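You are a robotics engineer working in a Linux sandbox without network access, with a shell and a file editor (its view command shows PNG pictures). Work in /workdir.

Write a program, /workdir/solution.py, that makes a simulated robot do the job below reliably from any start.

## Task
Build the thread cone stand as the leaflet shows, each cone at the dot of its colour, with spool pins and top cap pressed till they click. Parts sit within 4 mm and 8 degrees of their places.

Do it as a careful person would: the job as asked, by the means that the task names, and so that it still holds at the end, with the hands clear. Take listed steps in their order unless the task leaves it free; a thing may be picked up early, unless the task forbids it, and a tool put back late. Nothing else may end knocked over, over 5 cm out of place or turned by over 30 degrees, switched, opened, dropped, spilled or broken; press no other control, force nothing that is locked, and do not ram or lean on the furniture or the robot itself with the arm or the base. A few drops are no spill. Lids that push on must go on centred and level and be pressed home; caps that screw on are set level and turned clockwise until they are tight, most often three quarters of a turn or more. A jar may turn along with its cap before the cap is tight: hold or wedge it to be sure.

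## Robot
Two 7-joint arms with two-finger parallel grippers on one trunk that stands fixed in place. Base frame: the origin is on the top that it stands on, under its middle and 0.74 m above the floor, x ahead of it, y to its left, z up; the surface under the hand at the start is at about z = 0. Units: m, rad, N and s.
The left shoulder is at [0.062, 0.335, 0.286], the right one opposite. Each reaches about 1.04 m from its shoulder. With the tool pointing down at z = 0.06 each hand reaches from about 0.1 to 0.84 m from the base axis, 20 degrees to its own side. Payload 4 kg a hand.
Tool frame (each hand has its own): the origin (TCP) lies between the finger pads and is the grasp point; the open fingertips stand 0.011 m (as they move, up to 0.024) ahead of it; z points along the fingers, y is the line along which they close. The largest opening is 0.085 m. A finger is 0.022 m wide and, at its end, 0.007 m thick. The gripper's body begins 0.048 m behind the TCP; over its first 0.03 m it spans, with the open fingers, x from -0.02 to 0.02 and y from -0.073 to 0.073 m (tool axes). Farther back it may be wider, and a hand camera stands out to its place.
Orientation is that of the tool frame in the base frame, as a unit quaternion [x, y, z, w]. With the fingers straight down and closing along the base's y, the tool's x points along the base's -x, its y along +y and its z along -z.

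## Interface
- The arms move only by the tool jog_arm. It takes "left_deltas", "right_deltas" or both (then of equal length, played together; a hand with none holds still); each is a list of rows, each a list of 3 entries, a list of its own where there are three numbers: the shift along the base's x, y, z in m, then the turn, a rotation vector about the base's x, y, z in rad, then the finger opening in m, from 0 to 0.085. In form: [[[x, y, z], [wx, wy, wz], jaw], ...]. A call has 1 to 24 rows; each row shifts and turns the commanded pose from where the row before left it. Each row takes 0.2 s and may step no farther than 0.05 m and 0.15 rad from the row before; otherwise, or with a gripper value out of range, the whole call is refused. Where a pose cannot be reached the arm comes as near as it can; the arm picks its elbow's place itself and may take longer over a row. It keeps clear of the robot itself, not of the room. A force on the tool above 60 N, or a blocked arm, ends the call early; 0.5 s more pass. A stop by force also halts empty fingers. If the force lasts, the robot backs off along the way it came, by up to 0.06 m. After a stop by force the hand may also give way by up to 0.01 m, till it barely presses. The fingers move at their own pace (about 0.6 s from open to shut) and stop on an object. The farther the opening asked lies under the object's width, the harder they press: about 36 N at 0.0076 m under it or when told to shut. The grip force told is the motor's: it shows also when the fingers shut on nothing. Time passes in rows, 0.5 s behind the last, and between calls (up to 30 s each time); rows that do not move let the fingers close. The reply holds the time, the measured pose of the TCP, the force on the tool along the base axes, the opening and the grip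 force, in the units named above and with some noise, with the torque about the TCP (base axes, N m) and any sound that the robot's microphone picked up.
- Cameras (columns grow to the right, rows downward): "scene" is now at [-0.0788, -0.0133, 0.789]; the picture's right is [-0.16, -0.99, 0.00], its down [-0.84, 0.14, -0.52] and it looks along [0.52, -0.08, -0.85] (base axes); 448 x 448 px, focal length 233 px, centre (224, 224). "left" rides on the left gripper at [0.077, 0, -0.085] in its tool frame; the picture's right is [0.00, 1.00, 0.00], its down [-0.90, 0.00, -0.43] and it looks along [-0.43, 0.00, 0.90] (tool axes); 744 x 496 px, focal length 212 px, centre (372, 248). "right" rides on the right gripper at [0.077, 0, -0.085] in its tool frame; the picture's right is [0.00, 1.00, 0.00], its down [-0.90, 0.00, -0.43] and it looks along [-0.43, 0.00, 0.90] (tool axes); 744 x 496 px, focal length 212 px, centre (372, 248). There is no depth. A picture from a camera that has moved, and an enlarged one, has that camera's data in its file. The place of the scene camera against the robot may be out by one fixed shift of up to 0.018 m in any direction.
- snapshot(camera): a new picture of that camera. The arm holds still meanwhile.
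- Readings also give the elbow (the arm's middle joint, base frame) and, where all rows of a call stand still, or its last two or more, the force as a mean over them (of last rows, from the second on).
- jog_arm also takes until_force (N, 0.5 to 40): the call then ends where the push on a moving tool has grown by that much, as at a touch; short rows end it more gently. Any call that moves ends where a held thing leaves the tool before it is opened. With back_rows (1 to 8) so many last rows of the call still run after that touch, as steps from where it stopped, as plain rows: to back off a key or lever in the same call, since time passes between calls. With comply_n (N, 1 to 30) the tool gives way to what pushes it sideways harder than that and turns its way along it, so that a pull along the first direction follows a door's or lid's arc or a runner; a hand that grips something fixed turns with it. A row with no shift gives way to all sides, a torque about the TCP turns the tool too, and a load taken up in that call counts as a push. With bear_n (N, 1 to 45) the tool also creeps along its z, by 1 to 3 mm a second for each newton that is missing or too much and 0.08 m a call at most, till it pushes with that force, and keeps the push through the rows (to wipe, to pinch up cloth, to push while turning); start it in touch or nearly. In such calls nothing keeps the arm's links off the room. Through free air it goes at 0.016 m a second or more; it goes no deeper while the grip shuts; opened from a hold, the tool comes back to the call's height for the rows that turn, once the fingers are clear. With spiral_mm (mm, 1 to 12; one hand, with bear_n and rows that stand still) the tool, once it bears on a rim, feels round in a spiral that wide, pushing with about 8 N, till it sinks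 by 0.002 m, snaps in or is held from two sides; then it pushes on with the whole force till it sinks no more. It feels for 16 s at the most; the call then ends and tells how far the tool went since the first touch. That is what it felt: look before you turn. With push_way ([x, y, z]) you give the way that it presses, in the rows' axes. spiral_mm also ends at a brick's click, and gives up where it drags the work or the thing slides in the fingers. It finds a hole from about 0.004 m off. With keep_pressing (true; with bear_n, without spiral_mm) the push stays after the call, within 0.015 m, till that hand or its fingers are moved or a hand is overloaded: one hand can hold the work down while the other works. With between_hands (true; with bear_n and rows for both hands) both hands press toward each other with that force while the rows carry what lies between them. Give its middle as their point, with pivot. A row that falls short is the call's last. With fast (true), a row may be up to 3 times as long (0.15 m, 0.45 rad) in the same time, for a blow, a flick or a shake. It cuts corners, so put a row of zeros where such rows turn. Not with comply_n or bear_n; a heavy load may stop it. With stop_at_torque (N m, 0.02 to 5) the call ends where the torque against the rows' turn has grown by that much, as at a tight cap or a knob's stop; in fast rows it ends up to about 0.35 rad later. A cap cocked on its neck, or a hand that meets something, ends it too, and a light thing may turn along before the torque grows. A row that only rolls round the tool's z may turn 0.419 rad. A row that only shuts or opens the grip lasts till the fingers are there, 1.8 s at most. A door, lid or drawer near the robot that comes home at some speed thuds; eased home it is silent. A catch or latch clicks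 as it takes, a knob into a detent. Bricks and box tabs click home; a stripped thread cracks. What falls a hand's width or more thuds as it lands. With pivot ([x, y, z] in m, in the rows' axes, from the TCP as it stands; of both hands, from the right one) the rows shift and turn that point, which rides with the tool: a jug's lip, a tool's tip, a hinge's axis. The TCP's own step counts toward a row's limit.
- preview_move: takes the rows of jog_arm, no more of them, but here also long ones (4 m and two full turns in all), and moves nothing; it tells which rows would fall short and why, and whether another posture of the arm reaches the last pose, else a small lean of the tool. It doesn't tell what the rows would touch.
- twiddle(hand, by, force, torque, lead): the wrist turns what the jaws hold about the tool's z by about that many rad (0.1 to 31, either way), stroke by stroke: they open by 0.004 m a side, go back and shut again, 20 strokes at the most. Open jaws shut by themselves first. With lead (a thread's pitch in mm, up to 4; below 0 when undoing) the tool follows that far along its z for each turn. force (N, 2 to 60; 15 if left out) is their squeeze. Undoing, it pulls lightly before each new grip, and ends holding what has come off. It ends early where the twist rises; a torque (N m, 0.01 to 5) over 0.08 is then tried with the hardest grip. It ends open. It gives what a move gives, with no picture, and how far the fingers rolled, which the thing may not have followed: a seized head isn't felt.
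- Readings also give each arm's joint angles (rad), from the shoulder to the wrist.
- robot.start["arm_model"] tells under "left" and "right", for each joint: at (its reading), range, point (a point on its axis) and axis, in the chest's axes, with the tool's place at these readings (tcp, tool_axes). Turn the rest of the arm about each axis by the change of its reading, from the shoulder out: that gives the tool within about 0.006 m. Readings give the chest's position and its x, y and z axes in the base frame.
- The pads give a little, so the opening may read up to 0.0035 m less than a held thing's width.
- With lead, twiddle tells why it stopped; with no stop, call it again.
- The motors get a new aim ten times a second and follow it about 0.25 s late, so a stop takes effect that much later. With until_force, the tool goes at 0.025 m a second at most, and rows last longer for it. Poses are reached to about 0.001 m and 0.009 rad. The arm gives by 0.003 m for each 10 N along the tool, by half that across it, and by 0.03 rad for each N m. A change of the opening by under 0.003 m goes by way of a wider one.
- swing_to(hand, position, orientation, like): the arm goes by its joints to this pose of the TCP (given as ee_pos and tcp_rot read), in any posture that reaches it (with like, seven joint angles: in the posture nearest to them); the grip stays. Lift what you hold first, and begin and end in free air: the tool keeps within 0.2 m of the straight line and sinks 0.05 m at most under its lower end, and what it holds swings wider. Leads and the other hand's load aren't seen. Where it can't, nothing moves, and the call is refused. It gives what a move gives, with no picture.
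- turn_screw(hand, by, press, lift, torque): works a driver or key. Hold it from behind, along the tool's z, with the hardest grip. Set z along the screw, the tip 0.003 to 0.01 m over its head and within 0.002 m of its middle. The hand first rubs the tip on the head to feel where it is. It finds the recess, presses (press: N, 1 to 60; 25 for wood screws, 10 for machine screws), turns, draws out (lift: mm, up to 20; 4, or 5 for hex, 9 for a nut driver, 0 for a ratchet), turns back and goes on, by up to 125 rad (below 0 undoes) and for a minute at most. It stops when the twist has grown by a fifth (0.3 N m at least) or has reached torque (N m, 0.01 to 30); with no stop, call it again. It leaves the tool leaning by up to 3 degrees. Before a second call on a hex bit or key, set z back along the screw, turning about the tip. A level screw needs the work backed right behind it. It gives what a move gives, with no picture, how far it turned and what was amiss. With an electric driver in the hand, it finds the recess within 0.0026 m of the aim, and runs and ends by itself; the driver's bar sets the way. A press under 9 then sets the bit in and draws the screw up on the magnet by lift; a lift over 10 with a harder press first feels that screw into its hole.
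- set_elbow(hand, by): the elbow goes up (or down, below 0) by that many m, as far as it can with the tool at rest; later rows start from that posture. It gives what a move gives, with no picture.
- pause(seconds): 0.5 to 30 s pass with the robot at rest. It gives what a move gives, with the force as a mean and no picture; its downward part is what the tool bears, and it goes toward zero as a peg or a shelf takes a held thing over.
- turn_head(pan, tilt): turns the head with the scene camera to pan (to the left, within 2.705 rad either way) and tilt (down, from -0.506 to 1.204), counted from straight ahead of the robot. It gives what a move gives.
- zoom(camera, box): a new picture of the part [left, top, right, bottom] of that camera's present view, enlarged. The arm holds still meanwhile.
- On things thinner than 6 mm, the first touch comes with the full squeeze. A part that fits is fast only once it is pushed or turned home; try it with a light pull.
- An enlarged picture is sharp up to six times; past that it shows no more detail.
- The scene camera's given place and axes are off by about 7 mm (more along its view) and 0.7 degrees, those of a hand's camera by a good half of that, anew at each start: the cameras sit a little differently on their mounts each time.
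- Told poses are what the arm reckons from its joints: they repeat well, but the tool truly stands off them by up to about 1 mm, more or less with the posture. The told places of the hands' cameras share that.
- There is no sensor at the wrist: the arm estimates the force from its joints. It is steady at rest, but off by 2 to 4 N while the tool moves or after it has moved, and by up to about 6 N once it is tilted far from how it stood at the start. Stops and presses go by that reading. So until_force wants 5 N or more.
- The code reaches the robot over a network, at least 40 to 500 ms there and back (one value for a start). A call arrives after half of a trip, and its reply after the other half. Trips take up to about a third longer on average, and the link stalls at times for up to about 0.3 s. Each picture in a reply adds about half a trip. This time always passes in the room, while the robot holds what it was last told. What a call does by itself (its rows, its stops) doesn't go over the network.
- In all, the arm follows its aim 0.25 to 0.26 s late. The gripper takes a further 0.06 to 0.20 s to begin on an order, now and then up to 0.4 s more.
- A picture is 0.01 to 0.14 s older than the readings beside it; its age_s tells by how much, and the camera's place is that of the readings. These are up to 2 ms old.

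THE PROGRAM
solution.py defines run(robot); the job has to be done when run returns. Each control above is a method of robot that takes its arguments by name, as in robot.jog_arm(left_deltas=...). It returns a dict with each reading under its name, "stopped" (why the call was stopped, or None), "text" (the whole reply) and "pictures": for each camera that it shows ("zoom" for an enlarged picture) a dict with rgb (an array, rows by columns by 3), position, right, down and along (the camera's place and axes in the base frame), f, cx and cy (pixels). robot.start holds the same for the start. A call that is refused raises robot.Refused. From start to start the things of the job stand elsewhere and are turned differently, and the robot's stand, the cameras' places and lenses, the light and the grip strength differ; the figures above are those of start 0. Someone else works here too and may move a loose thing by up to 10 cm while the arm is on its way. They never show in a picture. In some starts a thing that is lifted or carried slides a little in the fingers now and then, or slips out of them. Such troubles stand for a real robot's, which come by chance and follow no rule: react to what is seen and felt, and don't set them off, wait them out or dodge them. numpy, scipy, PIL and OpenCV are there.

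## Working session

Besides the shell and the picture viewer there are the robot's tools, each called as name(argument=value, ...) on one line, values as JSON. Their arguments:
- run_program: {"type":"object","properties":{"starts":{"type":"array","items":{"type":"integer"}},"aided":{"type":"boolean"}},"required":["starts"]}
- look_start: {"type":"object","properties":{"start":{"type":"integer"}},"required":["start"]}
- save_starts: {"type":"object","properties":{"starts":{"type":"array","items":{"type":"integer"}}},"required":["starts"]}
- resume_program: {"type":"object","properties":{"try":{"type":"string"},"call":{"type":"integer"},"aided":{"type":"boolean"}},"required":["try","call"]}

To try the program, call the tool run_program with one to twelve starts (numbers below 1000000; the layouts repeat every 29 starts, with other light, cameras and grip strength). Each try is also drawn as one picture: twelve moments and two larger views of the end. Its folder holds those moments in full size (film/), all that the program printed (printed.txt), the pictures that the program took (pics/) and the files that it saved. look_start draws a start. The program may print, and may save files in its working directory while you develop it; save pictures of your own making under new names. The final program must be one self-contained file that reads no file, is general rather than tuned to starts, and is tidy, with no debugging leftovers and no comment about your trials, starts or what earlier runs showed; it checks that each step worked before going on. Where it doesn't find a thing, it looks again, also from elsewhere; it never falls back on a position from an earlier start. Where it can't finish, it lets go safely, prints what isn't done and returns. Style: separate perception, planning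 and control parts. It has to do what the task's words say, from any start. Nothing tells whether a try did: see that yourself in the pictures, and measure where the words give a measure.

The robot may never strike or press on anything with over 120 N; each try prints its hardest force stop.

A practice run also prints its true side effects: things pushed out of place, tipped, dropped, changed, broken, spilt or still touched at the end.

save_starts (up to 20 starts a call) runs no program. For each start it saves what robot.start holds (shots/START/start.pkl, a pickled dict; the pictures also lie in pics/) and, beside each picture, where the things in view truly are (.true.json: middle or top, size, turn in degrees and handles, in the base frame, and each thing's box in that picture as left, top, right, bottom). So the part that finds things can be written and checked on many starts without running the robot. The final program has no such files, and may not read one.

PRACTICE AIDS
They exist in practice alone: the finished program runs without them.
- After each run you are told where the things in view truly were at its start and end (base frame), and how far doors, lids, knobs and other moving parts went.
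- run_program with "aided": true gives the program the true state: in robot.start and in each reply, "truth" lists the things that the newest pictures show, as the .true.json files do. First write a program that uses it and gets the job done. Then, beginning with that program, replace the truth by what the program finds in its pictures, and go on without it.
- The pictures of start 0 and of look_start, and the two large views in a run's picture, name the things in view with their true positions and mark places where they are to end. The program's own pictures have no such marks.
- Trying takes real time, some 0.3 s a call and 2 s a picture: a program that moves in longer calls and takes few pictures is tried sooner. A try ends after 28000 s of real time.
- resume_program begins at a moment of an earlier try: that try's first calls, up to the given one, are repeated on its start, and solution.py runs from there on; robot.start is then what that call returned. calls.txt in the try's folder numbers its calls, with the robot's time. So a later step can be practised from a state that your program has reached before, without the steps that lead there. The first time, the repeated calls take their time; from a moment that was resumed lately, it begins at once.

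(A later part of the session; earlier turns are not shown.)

```bash
cd /workdir; cat src/i_plan.py; cat src/m_control.py
```

```text
OPEN = 0.085
HOVER = 0.06
GRASP_PLAY, TIGHT_PLAY, RELEASE_PLAY = 0.02, 0.009, 0.012
ELBOW_ROOM = 0.085
STAND_ROOM = 0.15
SEATED = 0.005
GENTLE_STEP = 0.001

# A way to hold a part: the tool's pose in the part's frame, the part's width there, and the
# opening with which the fingers come down.
Hold = namedtuple("Hold", "cost pitch pose width opening")

# A way to move a part: the arm takes it at the tool pose grasp.
Transfer = namedtuple("Transfer", "cost arm grasp hold")

# A way to push a part: the shut fingers come down behind it at the pose tool and move on by shift.
Shove = namedtuple("Shove", "cost arm tool shift")
SHOVE_RUN_UP, SHOVE_LENGTH = 0.008, 0.085


@dataclass
class Load:
    """A part in the fingers: its pose in the tool's frame when they took it and now, and the width that they read."""
    kind: Kind
    taken: Pose
    held: Pose
    width: float
    setbacks: int = 0

    @property
    def points(self):
        return self.held.to_world(self.kind.shape.surface)


def millimetres(length):
    return round(min(length, OPEN) * 1000)


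@functools.lru_cache(maxsize=None)
def holds(kind, anyhow):
    """The ways to hold a part, cheapest first; with anyhow also those that only do to put it aside."""
    tip = fingertip_reach(kind.width)
    zone = np.outer(np.arange(*kind.zone, 0.0005), Z)
    enough = min(0.017, 0.8 * np.ptp(kind.zone))
    found = []
    for pitch in np.radians([0] + [side * a for a in (12, 24, 35, 45, 55, 70, 90, 115, 135) for side in (1, -1)]):
        turn = rot(-Y * pitch) @ DOWN
        for depth, aside in itertools.product((0.012, 0.007, 0.0033, 0.001, -0.002, -0.0045, -0.0065),
                                              (0, -0.006, 0.006) if abs(pitch) > 0.3 else (0,)):
            pose = Pose(kind.grip * Z + turn @ [aside, 0, depth - tip], turn)
            x, _, z = pose.to_local(zone).T
            covered = 0.0005 * ((np.abs(x) < 0.0105) & (z < tip - 0.0005) & (z > tip - 0.036)).sum()
            if covered >= 0.004:
                cost = 3 * min(pitch ** 2, 1.5 * abs(pitch)) + 3 * (1 - min(covered / enough, 1)) ** 2
                cost += 40 * abs(aside) + 10 * (0.012 - depth) + 0.1 * (pitch < 0)
                found.append(Hold(cost, pitch, pose, kind.width, kind.width + GRASP_PLAY))
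    found += [Hold(hold.cost + 2 + 15 * abs(x), hold.pitch, hold.pose.shifted(x * X), width, width + GRASP_PLAY)
              for hold in found if abs(hold.pitch) < 0.5 for x, width in kind.spare_grips if anyhow]
    found += [hold._replace(cost=hold.cost + 1.2, opening=hold.width + TIGHT_PLAY) for hold in found]
    return sorted(found, key=lambda hold: hold.cost)


def hovering(tools):
    """The poses from which the tool comes down: above it, in the plane between the fingers, and beside a
    column more from behind."""
    closing, beside_column = tools.R[..., 1], column_gap(tools.p)[..., None] < 0.04
    return tools.shifted(HOVER * unit(unit(Z - closing * closing[..., 2:]) - beside_column * tools.axis))


def around_mouth(tool):
    """Level offsets at which to try a mouth: first across the closing line, which the camera measures worst."""
    across = unit(np.cross(tool.R[:, 1], Z))
    pattern = [(0, 0), (2, 0), (-2, 0), (4, 0), (-4, 0), (1, 1.7), (-1, -1.7), (-1, 1.7), (1, -1.7)]
    return 0.0009 * np.array(pattern) @ [across, np.cross(Z, across)]


def parked(arm):
    """Tool poses high above the work and out of the other arm's way, the farthest aside first."""
    bearings = np.sign(arm.chain.shoulder[1] * arm.chain.axes[0, 2]) * np.array([0.6, 0.1, -0.2])
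    return arm.chain.forward(np.array([[bearing, 0.3, 0, 0.75, 0, 0.85, 0] for bearing in bearings]))[0]


def raised(arm):
    """The tool's first pose, above all that may stand on the table and with the last joint well in range."""
    last_axis = arm.chain.forward(arm.joints[None])[2][0, 6]
    return Pose([min(arm.aim.p[0], 0.45), arm.aim.p[1], 0.43], rot(-last_axis * np.sign(arm.joints[6])) @ arm.aim.R)


class Planner:
    """Chooses poses and paths in the room as the bench has it, leaving out the thing to be taken."""

    def __init__(self, bench, without=None):
        self.bench = bench
        self.bodies = bench.bodies(without)
        self.trunk = [(POST, Pose()), (COLUMNS, Pose())]
        self.wall = [(WALL, bench.board)]

    def near(self):
        return [(Relief(self.bodies + self.trunk + self.wall, margin), margin, price)
                for margin, price in ((0.0025, np.inf), (0.007, 2.0), (0.016, 0.7))]

    def sky(self):
        return Relief(self.bodies, 0.022, TALLEST)

    def wide(self):
        return Relief(self.bodies + self.trunk[:1], 0.065)

    def bare(self):
        return Relief(self.bodies + self.trunk + self.wall, 0.0)

    def crowding(self, tools, points):
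        """What tool poses cost for bringing the points (tool frame) near other things."""
        world = tools.to_world(points)
        cost = np.where(column_gap(world).min(axis=-1) < 0.002, np.inf, 0)
        world[..., 2] -= 0.004 * (points[:, 2] < -0.025)
        return cost + sum(np.where(relief.lack(world) > room - 0.0012, price, 0) for relief, room, price in self.near)

    def reached(self, arm, tools):
        """The arm's postures at the tool poses, and which of them it can take with its links clear."""
        q, reached, joints = arm.chain.solve(tools)
        shares = np.linspace(0, 1, 6)[:, None]
        links = [joints[:, None, a] + shares * (joints[:, None, b] - joints[:, None, a]) for a, b in ((1, 3), (3, 5))]
        reached &= self.bench.wall_gap(joints[:, 3:]).min(axis=1) > ELBOW_ROOM
        reached &= (np.abs(q[:, 6]) < 2.2) | (not arm.hemmed_in)
        return q, reached & (self.wide.lack(np.concatenate(links, axis=1)) < 0)

    def effort(self, arm, tools, points=None):
        """What tool poses cost the arm; with points (tool frame) it must also be able to lift these clear."""
        lifted = tools if points is None else tools.shifted(np.outer(self.sky.lack(tools.to_world(points)) + 0.01, Z))
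        q, reached = self.reached(arm, stack([tools, lifted]))
        cost = np.where(reached, strain(q), np.inf).reshape(2, -1).max(axis=0)
        to_other_arm = np.linalg.norm((tools.p - arm.chain.shoulder * [1, -1, 1])[:, :2], axis=1)
        return cost + 0.06 * np.abs(q[:len(cost), 6] - arm.joints[6]) + 30 * (0.2 - to_other_arm).clip(0)

    def transfers(self, thing, goals, arms, limit, anyhow=False):
        """The ways to take the thing to one of the goal poses that cost less than limit, cheapest first."""
        sources = thing.pose @ thing.kind.symmetries
        found, efforts = [], {}
        for hold in holds(thing.kind, anyhow):
            if hold.cost > limit:
                break
            grasps, places = sources @ hold.pose, goals @ hold.pose
            alike = hold.pitch, hold.pose.p[0].round(1)
            if alike not in efforts:
                bulk = np.r_[hand_points(millimetres(hold.opening)), hold.pose.to_local(thing.kind.shape.corners)]
                biases = [arm.reluctance + thing.setbacks[arm, hold.pitch] for arm in arms]
                efforts[alike] = [(arm, self.effort(arm, grasps, bulk) + bias, self.effort(arm, places, bulk))
                                  for arm, bias in zip(arms, biases)]
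            able = [entry for entry in efforts[alike] if hold.cost + entry[1].min() + entry[2].min() < limit]
            if not able:
                continue
            taking, leaving = (hand_points(millimetres(hold.width), millimetres(opening))
                               for opening in (hold.opening, hold.width + RELEASE_PLAY))
            take = hold.cost + self.crowding(grasps, taking) + 0.5 * (np.pi - grasps.tilt) + 6 * grasps.R[:, 2, 1] ** 2
            leave = self.crowding(places, leaving) if take.min() < limit else np.inf
            for arm, there, back in able:
                cost = take + there + (leave + back).min()
                found += [Transfer(cost[i], arm, grasps[i], hold) for i in np.flatnonzero(cost < limit)]
            if found:
                limit = min(limit, min(way.cost for way in found) + 2.5)
        return varied(sorted(found, key=lambda way: way.cost))

    def shoves(self, thing, arms):
        """The ways to push a lying part along its length without running it into others, cheapest first."""
        shape, pose = thing.body
        length, corners = pose.R[:, 0 if thing.kind is BAR else 2], pose.to_world(shape.corners)
        others = [other.body for other in self.bench.things if other is not thing] + [(LEAFLET, self.bench.board)]
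        aside, veer, turn = np.array(list(itertools.product(np.arange(-2, 3) * 0.004, (0, -0.08, 0.08), compass(4)))).T
        shares, found = np.linspace(0, 1, 7), []
        for ahead in np.outer((1, -1), unit(length * [1, 1, 0])) if abs(length[2]) < 0.3 else ():
            swept = pose.shifted(np.outer(shares, SHOVE_LENGTH * ahead))
            if any(overlap((shape, place), other) > 0 for place in swept for other in others):
                continue
            behind = thing.middle + ahead * (((corners - thing.middle) @ ahead).min() - 0.011 - SHOVE_RUN_UP)
            across = np.cross(Z, ahead)
            tools = upright(behind + np.outer(aside, across), np.arctan2(ahead[1], ahead[0]) + turn) @ Pose(R=DOWN)
            tools = tools.at_height(corners[:, 2].min() + 0.003 + fingertip_reach(0))
            shifts = SHOVE_LENGTH * (ahead + np.outer(veer, across))
            cost = np.max([self.crowding(tools.shifted(share * shifts), hand_points(0)) for share in shares], axis=0)
            cost += 100 * np.maximum(np.abs(aside), np.abs(aside + SHOVE_LENGTH * veer)) + 3 * np.abs(np.sin(turn))
            for arm in arms:
                total = cost + arm.reluctance + self.effort(arm, tools, hand_points(0))
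                found += [Shove(total[i], arm, tools[i], shifts[i]) for i in cheapest(total, 4)]
        return sorted(found, key=lambda way: way.cost)

    def placings(self, arm, load, goals):
        """Those of the goal poses at which the arm can leave its load, best first; at worst the fingers
        graze something on the last millimetres."""
        tools = goals @ load.held.inverse()
        hand = hand_points(millimetres(load.width), millimetres(load.width + RELEASE_PLAY))
        grazing = np.where(self.bare.lack(tools.to_world(hand)) < 0.002, 10, np.inf)
        cost = self.effort(arm, tools, np.r_[hand, load.points]) + np.minimum(self.crowding(tools, hand), grazing)
        return [goals[i] for i in cheapest(cost, 4)]

    def peeks(self, arm, load, goal, step):
        """Tool poses near the goal from which the camera sees both the load and where it goes in."""
        offsets = np.r_[circle(0.016, 0.022, 8), circle(0.034, 0.026, 8), circle(0.06, 0.03, 8)] + step.entry * Z
        parts = goal.shifted(offsets)
        tools = parts @ load.held.inverse()
        target = self.bench.target(step)
        mouth = np.concatenate([circle(r, step.entry + 0.001, 8) + goal.p for r in (0.005, 0.012)])
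        others = [t.body for t in self.bench.seated.values() if t.pose is not target[1]]
        cost = self.effort(arm, tools) + 25 * np.linalg.norm(offsets[:, :2], axis=1)
        cost += self.crowding(tools, np.r_[hand_points(millimetres(load.width)), load.points])
        for i in np.flatnonzero(np.isfinite(cost)):
            screens = others + [(load.kind.shape, parts[i]), (finger_shape(millimetres(load.width)), tools[i])]
            cost[i] += 5 * (1 - in_sight(mouth, (tools[i] @ CAMERA).p, screens).mean())
        return [tools[i] for i in cheapest(cost, 5)]

    def viewpoints(self, arm, points, distance, near, unlike=()):
        """Tool poses from which the camera sees the points, best first: close to the pose near, and
        turned and moved away from those in unlike."""
        middle = points.mean(axis=0)
        outward = unit(np.cross(middle - arm.chain.shoulder, Z))
        leans = rot(np.outer((0, 0.4, 0.8, -0.4), outward))
        turns = (leans[:, None] @ rot(np.outer(compass(12), Z)) @ DOWN).reshape(-1, 3, 3)
        ways = unit(np.concatenate([[Z], circle(0.35, 1, 6), circle(0.8, 1, 8)]))
        eyes = middle + np.concatenate([ways * distance * more for more in (1, 1.25)])
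        hidden = np.array([1 - in_sight(points, eye, self.bodies + self.trunk).mean() for eye in eyes])
        cost = 6 * hidden + 2 * (1 - unit(eyes - middle)[:, 2]) + 6 * np.linalg.norm(eyes - middle, axis=1)
        tools = Pose(eyes[:, None] - turns @ CAMERA.p, turns).flat()
        local = (tools @ CAMERA).inverse().to_world(points)
        across, down = (local[..., :2] / np.maximum(local[..., 2:], 1e-3)).transpose(2, 0, 1)
        cost = np.repeat(cost, len(turns)) + 6 * ((np.abs(across) > 1.2) | (down < -0.95) | (down > 0.08)).mean(axis=1)
        cost += 0.3 * angle_of(tools.R @ near.R.T) + np.linalg.norm(tools.p - near.p, axis=1)
        for other in unlike:
            cost += 2 * (1.7 - angle_of(tools.R @ other.R.T)).clip(0)
            cost += 12 * (0.14 - np.linalg.norm(tools.p - other.p, axis=1)).clip(0)
        best = cheapest(cost, 500)
        tools, hand = tools[best], hand_points(millimetres(arm.width))
        cost = cost[best] + self.effort(arm, tools) + 2 * self.crowding(tools, hand)
        cost[self.sky.lack(tools.to_world(hand)) > 0] = np.inf
        return [tools[i] for i in cheapest(cost, 6)]

    def free_spots(self, kind, arms):
        """A few level, free places for a part that the arms reach with ease, as its standing poses."""
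        bench, ground = self.bench, self.bench.ground
        grid = level_grid(np.arange(0.15, 0.7, 0.02), np.arange(-0.45, 0.45, 0.02))
        grid[:, 2] = ground.under(grid)
        spots = upright(grid[:, None], bench.plate.yaw + np.array([0, np.pi / 2])).flat()
        outline_points = kind.shape.surface[::3, None] * [1, 1, 0] + circle(0.012, 0, 4)
        pads = spots.to_world(np.r_[outline_points.reshape(-1, 3), circle(0.03, 0, 24)])
        spans = np.array([np.linalg.norm((spots.p - arm.chain.shoulder)[:, :2], axis=1) for arm in arms])
        aside = bench.stand_gap(spots.p)
        cost = 20 * (np.abs(spans - 0.47) - 0.1).clip(0).sum(axis=0) + aside + 60 * (STAND_ROOM - aside).clip(0)
        relief, margin, _ = self.near[-1]
        inner, outer = spots.to_world(circle(0.055, 0)), spots.to_world(circle(0.08, 0))
        for points, price in ((pads, np.inf), (inner, 2.0), (outer, 0.7)):
            cost += np.where(relief.lack(points + 0.008 * Z) > margin, price, 0)
        cost[(np.ptp(ground.under(pads), axis=1) > 0.001) | (spots.p[:, 2] > MAT_TOP + 0.001)] = np.inf
        chosen = []
        for i in cheapest(cost, 400):
            if len(chosen) < 3 and all(np.linalg.norm(spots.p[i] - other.p) > 0.12 for other in chosen):
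                chosen.append(spots[i])
        return chosen

    def routes(self, arm, goal, load=None):
        """Paths from the arm's pose to the goal that are in reach and clear, the simplest first."""
        start = arm.aim
        points = hand_points(millimetres(arm.width), millimetres(arm.opening if load is None else load.width))
        points = points if load is None else np.r_[points, load.points]
        short = straight(start, goal, 0.005)
        if len(short.p) < 13 and (self.crowding(short, points) < 2).all() and self._feasible(arm, short):
            yield straight(start, goal)
        inner = [self._drawn_in(arm, pose) for pose in (start, goal)]
        for a, b in ((start, goal), inner, (inner[0], Pose(inner[0].p, goal.R)), (Pose(inner[1].p, start.R), inner[1])):
            for windings in (0, 1, -1):
                path = stack([start, straight(start, a, 0.03), straight(a, b, 0.03, windings), straight(b, goal, 0.03)])
                heights = path.p[:, 2] + maximum_filter1d(self.sky.lack(path.to_world(points)).clip(0), 3)
                heights = np.minimum(np.maximum.accumulate(heights), np.maximum.accumulate(heights[::-1])[::-1])
                path = stack([path.at_height(heights), goal])
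                if self._feasible(arm, path) and self._keeps_off(path.to_world(points)):
                    yield path

    def _keeps_off(self, points):
        """Whether the points along a path stay off the wall and the trunk; from close by they may draw away."""
        gaps = np.minimum(POST.distance(points), column_gap(points)).min(axis=1)
        return gaps.min() > min(0.004, gaps[0] - 0.0005) and self.bench.wall_gap(points).min() > 0.03

    def _feasible(self, arm, path):
        """Whether the arm can follow the path; it may begin at a pose that would not be chosen."""
        q, reached = self.reached(arm, path)
        roll = np.unwrap(np.r_[arm.joints[6], q[:, 6]])
        in_range = abs(roll[-1]) < np.pi and np.abs(roll).max() < max(3.0, abs(roll[1]) + 0.2)
        return in_range and reached[min(reached.argmax(), len(q) // 3):].all()

    @staticmethod
    def _drawn_in(arm, tool):
        """The pose shifted so that the wrist is at an easy distance, toward the arm's own side of the post."""
        wrist = arm.chain.wrist_offset(tool) * [1, 1, 0]
        side = np.sign(arm.chain.shoulder[1])
        bearing = side * np.clip(side * np.arctan2(wrist[1], wrist[0]), -0.8, -0.45 if arm.hemmed_in else np.pi)
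        span = np.clip(np.linalg.norm(wrist), 0.38, 0.5)
        return tool.shifted(span * np.array([np.cos(bearing), np.sin(bearing), 0]) - wrist)


def cheapest(cost, count):
    order = np.argsort(cost)[:count]
    return order[np.isfinite(cost[order])]


def varied(transfers, count=10):
    """The first transfers that differ clearly from each other."""
    kept = []
    for way in transfers:
        alike = any(way.arm is old.arm and angle_of(way.grasp.R @ old.grasp.R.T) <= 0.35 for old in kept)
        if len(kept) < count and not alike:
            kept.append(way)
    return kept


# ======================================================================================
# Control
# ======================================================================================

class Trouble(Exception):
    """A step did not go as planned; the text says how."""


class Arm:
    """One arm; aim is the commanded pose of its tool, and load what it holds."""

    def __init__(self, robot, side):
        self.robot, self.side = robot, side
        start = robot.start
        self.chain = Chain(start["arm_model"][side], Pose(start["chest position"], np.array(start["chest axes"]).T))
        self.clicked, self.resting, self.load = False, False, None
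        self.wall_gap = lambda points: np.full(points.shape[:-1], np.inf)
        self._read(start)
        self.aim, self.opening = self.pose, OPEN

    @property
    def hemmed_in(self):
        """Whether the elbow could swing into the wall."""
        return bool(self.wall_gap(self.chain.shoulder) < 0.45)

    @property
    def reversed(self):
        """Whether the upper arm has rolled over, which leaves the shoulder little of its range."""
        return abs(self.joints[2]) > 1.7

    @property
    def reluctance(self):
        """What it costs to call on this arm rather than the other."""
        return 0.4 * self.resting + 2 * self.hemmed_in

    def _read(self, reply):
        side = self.side
        self.pose = Pose(reply[side + "_ee_pos"], Rotation.from_quat(reply[side + "_tcp_rot"]).as_matrix())
        self.width = reply[side + "_gripper_width"]
        self.joints = np.array(reply[side + "_joint angles"])
        sounds = " ".join(line for line in reply["text"].splitlines() if line.startswith("heard"))
        self.clicked = self.clicked or "snap" in sounds or "click" in sounds
        return reply["stopped"]

    def _rows(self, poses):
        before = stack([self.aim, poses[:-1]])
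        turns = rotvec_of(poses.R @ before.R.swapaxes(1, 2))
        return {self.side + "_deltas": [[shift.tolist(), turn.tolist(), self.opening]
                                        for shift, turn in zip(poses.p - before.p, turns)]}

    def jog(self, poses, **how):
        """Runs through the poses, one to a row; returns why the arm stopped early, or None."""
        self.resting = False
        for part in np.array_split(np.arange(len(poses.p)), -(-len(poses.p) // 24)):
            stopped = self._read(self.robot.jog_arm(**self._rows(poses[part]), **how))
            self.aim = poses[part[-1]]
            if stopped:
                self.aim = Pose(self.pose.p, self.aim.R if how else self.pose.R)
            if self.load and self.width < 0.4 * self.load.width:
                raise Trouble(f"the {self.load.kind.name} slipped out of the fingers")
            if stopped:
                return stopped
        return None

    def can_follow(self, path):
        picked = np.unique(np.linspace(0, len(path.p) - 1, 24).round().astype(int))
        try:
            return "every row is in reach" in self.robot.preview_move(**self._rows(path[picked]))["text"]
        except self.robot.Refused:
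            return False

    def rows_along(self, path):
        stops = stack([self.aim, path])
        legs = [straight(a, b, 0.045) for a, b in zip(stops, path) if gap(a, b) > 1e-6]
        return stack(legs + [path[-1]])

    def steady_rows(self, rows):
        """How many of the rows can be run before the elbow strays from its highest place."""
        q = self.chain.track(self.joints, rows)
        elbows = self.chain.forward(q)[1][:, 3]
        off = np.linalg.norm(elbows - self.chain.solve(rows)[2][:, 3], axis=1)
        cramped = (self.wall_gap(elbows) < ELBOW_ROOM + 0.025) | self.hemmed_in & (np.abs(q[:, 6]) > 2.3)
        strays = (off > 0.15) | (off > 0.015) & cramped | (off > 0.04) & (np.abs(q[:, 2]) > 1.0)
        return strays.argmax() if strays.any() else len(q)

    def follow(self, path):
        """A long move through free air, with halts to raise the elbow where it would stray."""
        rows = self.rows_along(path)
        for _ in range(8):
            count = self.steady_rows(rows)
            if count >= len(rows.p) - 1:
                break
            if count:
                self.run(rows[:count])
                rows = rows[count:]
            self.raise_elbow()
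            if self.steady_rows(rows[:1]) == 0:
                self.run(rows[:1])
                rows = rows[1:]
        self.run(rows)

    def run(self, rows):
        """Runs the rows and makes sure that the tool arrives."""
        stopped = self.jog(rows)
        if not stopped and 0.0015 < gap(self.pose, self.aim) < 0.03:
            self.aim = self.pose
            stopped = self.jog(stack([straight(self.aim, rows[-1]), rows[-1]]))
        if stopped or gap(self.pose, rows[-1]) > 0.004:
            self.aim = self.pose
            raise Trouble(f"the {self.side} arm did not get through: {stopped or 'it fell short'}")
        self.aim = self.aim.shifted(0.4 * (self.pose.p - self.aim.p))

    def go(self, pose, step=0.03):
        self.run(self.rows_along(straight(self.aim, pose, step)))

    def feel(self, pose, force, step=0.004):
        """Goes toward the pose until the push has grown by force; returns whether it touched."""
        return self.jog(straight(self.aim, pose, step), until_force=force) is not None

    def grip(self, opening):
        self.opening = float(np.clip(opening, 0, OPEN))
        self.jog(stack([self.aim] * 2))

    def release(self):
        load, self.load = self.load, None
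        self.grip(load.width + RELEASE_PLAY)

    def raise_elbow(self):
        self._read(self.robot.set_elbow(hand=self.side, by=0.15))
        self.aim = self.pose

    def unwind(self):
        """Swings the joints back to the usual posture; the tool stays where it is."""
        with contextlib.suppress(self.robot.Refused):
            self._read(self.robot.swing_to(hand=self.side, position=self.pose.p.tolist(),
                                           orientation=Rotation.from_matrix(self.pose.R).as_quat().tolist(),
                                           like=self.chain.solve(self.pose.flat())[0][0].tolist()))
        self.aim = self.pose
```

```bash
cd /workdir; cat dev/held2.py; cat src/d_fit.py; cat src/c_shapes.py
```

```text
exec(open('/workdir/dev/lib.py').read())
import time
KINDS={k.name:k for k in LOOSE_PARTS+RACKED_PARTS}; ims=[]
for spec in sys.argv[1:]:
    r,ns=spec.split(':'); g,m,f=run_views(r)
    for n in map(int,ns.split(',')):
        x=next(x for x in f if x[0]==n and x[1]=='held'); v=g(n); p,R,w,q=v.meta['arms'][v.meta['cam']]; tool=Pose(p,R)
        taken=tool.inverse()@Pose(x[3],x[4]); load=Load(KINDS[x[2]],taken,taken,w); t=time.process_time()
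        fit=fit_held(v,load,tool)
        print(r,n,'w',w,'was %.2f now %.2f'%(x[7],fit.support),'d',((fit.pose.p-x[3])@R*1000).round(1),'rot',(rotvec_of(fit.pose.R@x[4].T)@R*57.3).round(1),'cpu %.1f'%(time.process_time()-t))
        ims.append(draw(v,[(load.kind.shape,fit.pose)]))
montage(ims,3,'/workdir/m2.png',0.66)
# ======================================================================================
# Perception
# ======================================================================================

class View:
    """One picture with its camera; screens are (shape, pose) pairs that stand in its way."""

    def __init__(self, picture, mount=Pose(), screens=()):
        axes = np.array([picture["right"], picture["down"], picture["along"]], float).T
        self.told = Pose(picture["position"], Rotation.from_matrix(axes).as_matrix())
        self.pose = self.told @ mount
        self.f = float(picture["f"])
        self.centre = np.array([picture["cx"], picture["cy"]]) - 0.5
        self.rgb = np.asarray(picture["rgb"], np.uint8)
        self.size = np.array(self.rgb.shape[1::-1])
        self.screens = list(screens)
        self.tone = np.log(cv2.GaussianBlur(self.rgb.astype(np.float32), (0, 0), 0.8) + 25)
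        self.masks = {}

    def project(self, points):
        q = self.pose.to_local(points)
        return self.centre + self.f * q[..., :2] / np.maximum(q[..., 2:], 1e-3)

    def on_level(self, pixels, z):
        """Where the pixels' rays meet the level plane at height z."""
        flat = (np.asarray(pixels, float) - self.centre) / self.f
        rays = np.concatenate([flat, np.ones_like(flat[..., :1])], axis=-1) @ self.pose.R.T
        return self.pose.p + rays * (z - self.pose.p[2]) / np.minimum(rays[..., 2:], -1e-3)

    def scale(self, point):
        """Pixels per metre at a point."""
        return self.f / np.maximum(self.pose.to_local(point)[..., 2], 0.02)

    def frames(self, points, margin=0):
        """Which points are inside the picture."""
        pixels = self.project(points)
        return ((pixels > margin) & (pixels < self.size - margin)).all(axis=1)

    def shows(self, points, screens=(), margin=3):
        """Which points are inside the picture and behind no screen."""
        return self.frames(points, margin) & in_sight(points, self.pose.p, [*self.screens, *screens])

    def blind(self):
        """The pixels in which a screen hides the table."""
        grid = np.stack(np.meshgrid(*(np.arange(4, n, 8) for n in self.size)), axis=-1)
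        hidden = ~in_sight(self.on_level(grid.reshape(-1, 2), 0.03), self.pose.p, self.screens)
        hidden = cv2.dilate(hidden.reshape(grid.shape[:2]).astype(np.uint8), np.ones((2, 2), np.uint8))
        return cv2.resize(hidden, tuple(self.size.tolist()), interpolation=cv2.INTER_NEAREST) > 0


def in_sight(points, eye, screens):
    """Which points no screen hides from the eye."""
    free = np.ones(len(points), bool)
    for shape, pose in screens:
        rays, middle = unit(points - eye), pose.to_world(shape.middle) - eye
        near = free & (np.linalg.norm(np.cross(rays, middle), axis=1) < shape.radius)
        if near.any():
            free[near] = ~shape.hides(pose.to_local(points[near]), pose.to_local(eye), 0.0)
    return free


class EdgeSearch:
    """The colour steps that one view has across the edges of a shape at an expected pose."""

    def __init__(self, view, shape, pose, pivot, reach, screens):
        scale = view.scale(pose.to_world(shape.middle))
        local, along = shape.edges(pose.to_local(view.pose.p), max(6 / scale, shape.radius / 40))
        points, along = pose.to_world(local), along @ pose.R.T
        pixels = view.project(points)
        tangent = (view.project(points + 1e-4 * along) - pixels) / (1e-4 * scale)
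        length = np.linalg.norm(tangent, axis=1)
        keep = view.shows(points, screens, 5) & (length > 0.12)
        self.total, self.scale = len(points), scale
        self.points, self.pixels = points[keep], pixels[keep]
        tangent = tangent[keep] / length[keep, None]
        self.normal = tangent[:, ::-1] * [1, -1]
        shifts = np.array([((view.project(self.points + 1e-5 * axis) - self.pixels) * self.normal).sum(axis=1)
                           for axis in np.eye(3)]).T / 1e-5
        self.jacobian = np.c_[shifts, np.cross(self.points - pivot, shifts)]
        self.half = int(np.clip(reach * scale, 4, 110)) + 3
        self.steps = self._steps(view, tangent) if keep.any() else np.zeros((0, 2 * self.half + 1))

    def _steps(self, view, tangent):
        offsets = np.arange(-self.half - 3, self.half + 4)
        line = self.pixels[:, None] + offsets[None, :, None] * self.normal[:, None]
        profile = np.mean([cv2.remap(view.tone, (line + side * tangent[:, None]).astype(np.float32), None,
                                     cv2.INTER_LINEAR, borderMode=cv2.BORDER_REPLICATE)
                           for side in (-2, 0, 2)], axis=0)
        step = (profile[:, 4:-2] - profile[:, 2:-4] + 0.5 * (profile[:, 5:-1] - profile[:, 1:-5])) / 1.5
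        grey = step.mean(axis=2, keepdims=True)
        return np.sqrt(grey[..., 0] ** 2 + 2 * ((step - grey) ** 2).sum(axis=2))

    def peaks(self):
        """For each edge point and whole offset: the strength (0 to 1) and true offset of a step."""
        before, here, after = self.steps[:, :-2], self.steps[:, 1:-1], self.steps[:, 2:]
        strength = np.where((here > before) & (here >= after), here ** 2 / (here ** 2 + 0.07 ** 2), 0)
        fraction = (after - before) / np.maximum(2 * (2 * here - before - after), 1e-9)
        return strength, np.arange(1 - self.half, self.half) + fraction.clip(-0.5, 0.5)


# A fitted pose; shown is the share of its edges in view, support the share of those that the
# pictures bear out.
Fit = namedtuple("Fit", "pose support shown")


def search_offset(searches, basis, rng):
    """The change of pose, in units of its prior, that brings most edges onto colour steps."""
    best = np.zeros((1, basis.shape[1]))
    peaks = [s.peaks()[0].astype(np.float32) for s in searches]
    gains = [s.jacobian @ basis for s in searches]
    for spread, count, kept in ((1.0, 1500, 30), (0.3, 900, 15), (0.1, 600, 8), (0.04, 400, 1)):
        trials = best[rng.integers(len(best), size=count)] + spread * rng.normal(size=(count, best.shape[1]))
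        trials = np.r_[best, trials]
        score = -0.004 * sum(map(len, peaks)) * (trials ** 2).sum(axis=1)
        for search, strength, gain in zip(searches, peaks, gains):
            width = max(1.2, 0.2 * spread * np.median(np.linalg.norm(gain, axis=1)))
            near = strength.copy()
            for k in range(1, min(int(2.5 * width) + 1, strength.shape[1])):
                weight = np.exp(-0.5 * (k / width) ** 2)
                near[:, k:] = np.maximum(near[:, k:], weight * strength[:, :-k])
                near[:, :-k] = np.maximum(near[:, :-k], weight * strength[:, k:])
            near = np.pad(near, ((0, 0), (1, 1)))
            index = np.rint(trials @ gain.T + search.half).astype(int).clip(0, near.shape[1] - 1)
            score += near[np.arange(len(near)), index].sum(axis=1)
        best = trials[np.argsort(-score)[:kept]]
    return best[0]


def settle_offset(searches, basis, offset, noise):
    """Weighted least squares on the nearest colour steps; offset is the change made so far."""
    change = np.zeros_like(offset)
    peaks = [s.peaks() for s in searches]
    for width in (2.5, 1.5, 1.2):
        normal, rhs, held = np.eye(len(offset)), -offset.copy(), 0.0
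        for search, (strength, place) in zip(searches, peaks):
            gain = search.jacobian @ basis
            blur = max(width, 0.00012 * width * search.scale)
            match = strength * np.exp(-0.5 * ((place - (gain @ change)[:, None]) / blur) ** 2)
            rows, nearest = np.arange(len(match)), match.argmax(axis=1)
            weight = match[rows, nearest] / (0.4 ** 2 + (noise * search.scale) ** 2) * min(1, 25 / len(rows))
            normal += gain.T @ (gain * weight[:, None])
            rhs += gain.T @ (weight * place[rows, nearest])
            held += match[rows, nearest].sum()
        change = np.linalg.solve(normal, rhs)
    return change, held


def fit_shape(shape, pose, views, spread, axes=np.eye(3), pivot=None, screens=(), noise=0.0001):
    """Fits a shape's edges to the views, starting from pose.

    spread is how far it may be off: three shifts along the axes, three turns about them through
    the pivot. What has a spread of 0 is held fixed.
    """
    spread = np.asarray(spread, float)
    pivot = pose.to_world(shape.middle) if pivot is None else pivot
    basis = (np.kron(np.eye(2), axes) * spread)[:, spread > 0]
    offset = np.zeros(basis.shape[1])
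    reach = 2.5 * max(spread[:3].max(), spread[3:].max() * shape.radius)
    rng = np.random.default_rng(0)

    def moved():
        change = basis @ offset
        return pose.turned_about(pivot, rot(change[3:])).shifted(change[:3]), pivot + change[:3]

    for stage in range(5):
        searches = [EdgeSearch(v, shape, *moved(), reach if stage == 0 else 0.001, screens) for v in views]
        total = sum(s.total for s in searches)
        searches = [s for s in searches if len(s.points) >= 6]
        if not searches:
            return Fit(pose, 0.0, 0.0)
        if stage == 0:
            offset = search_offset(searches, basis, rng)
        else:
            change, held = settle_offset(searches, basis, offset, noise)
            offset = offset + change
    count = sum(len(s.points) for s in searches)
    return Fit(moved()[0], held / count, count / total)


COLOURS = ("yellow", "red", "green", "blue")

# The project board, a pink mat with a rack: x runs along the rack, y points to the leaflet.
MAT_TOP = 0.006
MAT_HALF = (0.336, 0.195)
RACK_Y = 0.095
PIN_SLOTS, MAST_SLOTS = (-0.125, -0.075, 0.075, 0.125), (-0.025, 0.025)
PIN_SLOT_FLOOR = 0.013
BOARD = Shape([block(*MAT_HALF, 0, MAT_TOP)]
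              + [block(half, 0.018, MAT_TOP - 0.001, 0.0265, (side * x, RACK_Y))
                 for half, x in ((0.02, 0.025), (0.046, 0.097)) for side in (-1, 1)])
LEAFLET = Shape([prism(0.215, [(0.2, 0), (0.352, 0.27), (0.365, 0.27), (0.4, 0)])])

# The table round the board, and the wall that it stands against.
TABLE_LOW, TABLE_HIGH = np.array([-0.7, -0.45]), np.array([0.57, 0.4])
WALL_Y = 0.425
WALL = Shape([block(1.3, 0.2, 0, 1.4, (0, WALL_Y + 0.2))])

# The base plate: its origin is under the mast socket, x runs along the row of holes and y points
# away from the coloured dots.
PLATE_TOP, SOCKET_TOP = 0.018, 0.044
HOLES_X = (-0.118, -0.048, 0.048, 0.118)
DOTS_Y, DOT_RADIUS = -0.039, 0.006
PLATE = Shape([block(0.155, 0.044, 0, PLATE_TOP, (0, -0.004)), block(0.012, 0.012, PLATE_TOP - 0.001, SOCKET_TOP)],
              rings=[(r, PLATE_TOP, x, y) for x in HOLES_X for r, y in ((0.003, 0), (DOT_RADIUS, DOTS_Y))],
              lines=outline(rectangle(0.0063, 0.0063, SOCKET_TOP)))

BAR_SOLIDS = [block(0.132, 0.008, 0.0001, 0.0099), block(0.012, 0.011, 0, 0.01)]
BAR_EYELETS = [(r, z, x, 0) for x in HOLES_X for r in (0.0027, 0.0056) for z in (0, 0.01)]
BAR_WITH_PEG = Shape(BAR_SOLIDS + [turned([(0.003, 0.009), (0.003, 0.0173), (0.0019, 0.0187)], rims=(2,))],
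                     rings=BAR_EYELETS)


@dataclass(eq=False)
class Kind:
    """A sort of part.

    The fingers may hold it between the heights of zone and aim at the height grip, where it is
    width thick. It looks the same in so many turns round its axis, and upside down if two_ended;
    on its side its axis dips by slope. Slim parts come in the rack. The first solid of its shape is
    of the material. Spare grips are (x, width) pairs, off its axis.
    """
    name: str
    shape: Shape
    material: str
    width: float
    grip: float
    zone: tuple
    turns: int = 24
    two_ended: bool = False
    slope: float = 0.0
    slim: bool = False
    spare_grips: tuple = ()

    @property
    def round(self):
        return self.turns > 4

    def symmetries(self):
        turns = upright(np.zeros(3), compass(self.turns))
        return stack([turns] + [turns @ Pose(Z * self.shape.height, rot(np.pi * Y))] * self.two_ended)


PIN = Kind("spool pin", Shape([turned([(0.0045, 0.012), (0.0045, 0.0718), (0.003, 0.075)], rims=(0, 2)),
                               turned([(0.003, 0), (0.003, 0.013)], rims=(0,))]),
           "steel", 0.009, 0.056, (0.035, 0.072), slim=True)
HOLDER = Kind("cone holder", Shape([turned([(0.0201, 0), (0.01655, 0.034)])],
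                                   rings=[(0.0049, z, 0, 0) for z in (0, 0.034)]),
              "grey", 0.04, 0.019, (0.004, 0.034), slope=0.104)
CONE_SHAPE = Shape([turned([(0.0262, 0.0069), (0.0295, 0.0126), (0.0215, 0.0957), (0.019, 0.099)], rims=(1, 3)),
                    turned([(0.025, 0), (0.0241, 0.008)], rims=(0,)), turned([(0.0143, 0.0989), (0.0129, 0.112)])],
                   rings=[(0.0099, 0.112, 0, 0)])
CONES = {colour: Kind(colour + " cone", CONE_SHAPE, colour, 0.048, 0.083, (0.05, 0.096), slope=0.096)
         for colour in COLOURS}
LOWER_MAST = Kind("lower mast", Shape([block(0.0058, 0.0058, 0, 0.105)]),
                  "steel", 0.012, 0.086, (0.06, 0.105), turns=4, two_ended=True, slim=True)
JOINER_MOUTHS = outline(rectangle(0.0064, 0.0064, 0)) + outline(rectangle(0.0064, 0.0064, 0.048))
JOINER = Kind("mast joiner", Shape([block(0.01, 0.01, 0, 0.048)], lines=JOINER_MOUTHS),
              "black", 0.02, 0.034, (0.012, 0.048), turns=4, two_ended=True)
UPPER_MAST = Kind("upper mast", Shape([block(0.0058, 0.0058, 0, 0.0843), block(0.0042, 0.0042, 0.084, 0.0935),
                                       turned([(0.003, 0.093), (0.003, 0.1016), (0.0019, 0.103)], rims=(2,))]),
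                  "steel", 0.012, 0.066, (0.04, 0.084), turns=4, slim=True)
BAR = Kind("guide bar", Shape(BAR_SOLIDS, rings=BAR_EYELETS,
                              lines=outline(rectangle(0.0045, 0.0045, 0)) + outline(rectangle(0.0045, 0.0045, 0.01))),
           "black", 0.022, 0.005, (0, 0.01), turns=2, two_ended=True,
           spare_grips=tuple((x, 0.016) for x in (0.035, 0.06, 0.09, 0.12)))
CAP = Kind("top cap", Shape([turned([(0.011, 0), (0.011, 0.016), (0.0092, 0.0182), (0.004, 0.02)], rims=(0, 1))],
                            rings=[(r, 0, 0, 0) for r in (0.0032, 0.0042)]),
           "brass", 0.022, 0.010, (0.001, 0.016))
LOOSE_PARTS = [HOLDER] * 4 + list(CONES.values()) + [JOINER, BAR, CAP]
RACKED_PARTS = [PIN] * 4 + [LOWER_MAST, UPPER_MAST]
TALLEST = 0.125

# One step of the leaflet: the part's foot ends at (x, 0, z) in the plate's frame, after sliding
# down by entry; on is the step whose part takes it up, or None for the plate itself.
Step = namedtuple("Step", "kind x z entry on clicks", defaults=(None, False))


def leaflet_steps(dot_colours):
    pins = [Step(PIN, x, 0.006, 0.012, clicks=True) for x in HOLES_X]
    holders = [Step(HOLDER, pin.x, PLATE_TOP, 0.063, pin) for pin in pins]
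    cones = [Step(CONES[colour], pin.x, PLATE_TOP, 0.063, pin) for pin, colour in zip(pins, dot_colours)]
    lower = Step(LOWER_MAST, 0, PLATE_TOP, 0.026)
    joiner = Step(JOINER, 0, 0.101, 0.022, lower)
    upper = Step(UPPER_MAST, 0, 0.127, 0.022, joiner)
    bar = Step(BAR, 0, 0.2115, 0.0185, upper)
    cap = Step(CAP, 0, 0.2215, 0.0087, bar, clicks=True)
    return pins + holders + cones + [lower, joiner, upper, bar, cap]


# The robot's own head post and arm columns.
POST = Shape([turned([(0.046, 0), (0.046, 0.08)], count=12), block(0.078, 0.028, 0.07, 0.115),
              rod([0, 0, 0.1], [-0.08, 0, 0.72], 0.025)])
COLUMN_X, COLUMN_Y = 0.062, 0.335
COLUMNS = Shape([Solid(np.concatenate([circle(0.049, z, 16, (COLUMN_X, y)) for z in (0, 0.35)]))
                 for y in (-COLUMN_Y, COLUMN_Y)])


def column_gap(points):
    """How far the points are from the room round the columns, out of which the robot keeps its hands."""
    off_axis = np.hypot(points[..., 0] - COLUMN_X, np.abs(points[..., 1]) - COLUMN_Y)
    return off_axis - np.interp(points[..., 2], (0.02, 0.03), (0.049, 0.057))


# The tool's orientation with the fingers straight down, and a hand camera's pose in the tool frame.
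DOWN = np.diag([-1.0, 1.0, -1.0])
CAMERA = Pose([0.077, 0, -0.0843], rot(-0.4452 * Y) @ rot(np.pi / 2 * Z))


def fingertip_reach(opening):
    """How far the fingertips stand ahead of the TCP."""
    return np.sqrt(0.057 ** 2 - (opening / 2 - 0.006) ** 2) - 0.0328


@functools.lru_cache(maxsize=None)
def finger_shape(millimetres):
    """The pads, their links and the palm in the tool frame, at an opening."""
    y, tip = millimetres / 2000, fingertip_reach(millimetres / 1000)
    pad = [(y, tip), (y + 0.0075, tip), (y + 0.014, tip - 0.008), (y + 0.014, tip - 0.0375), (y, tip - 0.0375)]
    links = [(y, tip - 0.037), (y + 0.016, tip - 0.036), (y + 0.033, tip - 0.046),
             (0.064 + y / 4, -0.09), (0, -0.1), (0, -0.048)]
    return Shape([prism(half, np.multiply(profile, [side, 1]))
                  for half, profile in ((0.011, pad), (0.019, links)) for side in (-1, 1)])


WRIST = Shape([turned([(0.045, -0.3), (0.038, -0.22), (0.038, -0.098)], count=12),
               block(0.03, 0.017, -0.12, -0.082, (0.07, 0)), block(0.014, 0.025, -0.122, -0.082, (-0.043, 0)),
               block(0.024, 0.047, -0.17, -0.136, (0.058, 0))])


@functools.lru_cache(maxsize=None)
def hand_points(*openings):
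    """Points on the hand in the tool frame, with the fingers at each of the openings (mm)."""
    fingers = [solid.surface(0.007 if i < 2 else 0.014)
               for opening in openings for i, solid in enumerate(finger_shape(opening).solids)]
    return np.concatenate(fingers + [solid.surface(0.02) for solid in WRIST.solids])
```

```bash
cd /workdir/dev; timeout 400 python3 held2.py 024_start37:82,83,93,97 024_start19:78,81,85 024_start40:99,106; cat lib.py | head -80
```

```text
024_start37 82 w 0.0456 was 0.37 now 0.88 d [-2.3  1.7  1.6] rot [-1.  -2.9 -1. ] cpu 10.9
024_start37 83 w 0.0443 was 0.25 now 0.37 d [ 5.7 -0.7 -3.7] rot [ 0.  -2.7  0. ] cpu 10.3
024_start37 93 w 0.0443 was 0.23 now 0.39 d [ -8.1  -6.9 -12.1] rot [  1.9 -12.8   2.8] cpu 9.7
024_start37 97 w 0.0443 was 0.22 now 0.40 d [ 6.  -0.5 -3. ] rot [-0.1 -2.4 -0.1] cpu 9.7
024_start19 78 w 0.0432 was 0.26 now 0.38 d [-1.5 -2.4  3.4] rot [ 0.5 -0.9  0.4] cpu 10.9
024_start19 81 w 0.0432 was 0.28 now 0.34 d [-0.7 -2.6  2.5] rot [ 0.6 -0.7  0.5] cpu 9.7
024_start19 85 w 0.0432 was 0.31 now 0.57 d [-7.3 -4.8 -5.1] rot [ 0.9 -9.7  1.7] cpu 10.4
024_start40 99 w 0.0255 was 0.38 now 0.88 d [ 1.  -0.1 35.3] rot [0.3 0.2 0. ] cpu 1.2
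024_start40 106 w 0.0255 was 0.31 now 0.79 d [ 1.7 -0.6 34.8] rot [0.3 0.7 0. ] cpu 1.2
import glob, json, pickle, sys, os
for _f in sorted(glob.glob('/workdir/src/[a-y]_*.py')):
    exec(compile(open(_f).read(), _f, 'exec'))
from PIL import Image
np.set_printoptions(precision=4,suppress=True,linewidth=170)
def load_pic(path):
    p=json.load(open(path.replace('.png','.json'))); p['rgb']=np.array(Image.open(path).convert('RGB')); return p
def draw(view,items,img=None,col=(0,255,0),up=1):
    img=cv2.resize(view.rgb,None,fx=up,fy=up,interpolation=cv2.INTER_CUBIC) if img is None else img
    for shape,pose in items:
        P,_=shape.edges(pose.to_local(view.pose.p),5/view.scale(pose.p)/up)
        for u in (view.project(pose.to_world(P))+.5)*up-.5:
            if np.abs(u).max()<5000: cv2.circle(img,(int(round(u[0]*16)),int(round(u[1]*16))),12,col,-1,cv2.LINE_AA,4)
    return img
def montage(ims,cols,path,scale=1.0):
    h=max(i.shape[0] for i in ims); w=max(i.shape[1] for i in ims)
    W=np.zeros((h*((len(ims)+cols-1)//cols),w*cols,3),np.uint8)
    for k,i in enumerate(ims): W[k//cols*h:k//cols*h+i.shape[0],k%cols*w:k%cols*w+i.shape[1]]=i
    if scale!=1: W=cv2.resize(W,None,fx=scale,fy=scale,interpolation=cv2.INTER_AREA)
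    Image.fromarray(W).save(path)

def run_views(run):
    """the views of a traced run, rebuilt"""
    run=glob.glob(f'/workdir/runs/{run}' if 'start' in run else f'/workdir/runs/{run}_*')[0]; s=int(run.split('start')[-1])
    metas,fits=pickle.load(open(run+'/trace.pkl','rb'))[:2]
    files=[f for f in sorted(glob.glob(run+'/pics/*.png'),key=lambda f:int(os.path.basename(f).split('_')[0])) if not os.path.basename(f).startswith('000')]
    d=pickle.load(open('/workdir/shots/0/start.pkl','rb'))
    if os.path.exists(run+'/start.pkl'): d=pickle.load(open(run+'/start.pkl','rb'))
    chains={a:Chain(d['arm_model'][a],Pose(d['chest position'],np.array(d['chest axes']).T)) for a in('left','right')}
    def get(i):
        m=metas[i]; v=View(load_pic(files[i]),Pose(*m['mount']) if m['mount'] else Pose(),[(POST,Pose())])
        for side,(p,R,w,q) in m['arms'].items():
            v.screens+=[(finger_shape(round(w*1000)),Pose(p,R))]
            v.screens+=[] if side==m['cam'] else [(WRIST,Pose(p,R)),(chains[side].links(q),Pose())]
        v.masks=colour_masks(v,m['mat']); v.meta=m; v.file=files[i]
        return v
    return get,metas,fits
def th(t): return f'{t.kind.name}({t.middle[0]:.3f},{t.middle[1]:.3f},{t.middle[2]:.3f} T{np.degrees(t.pose.tilt):.0f} r{t.rating:.2f})'
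```

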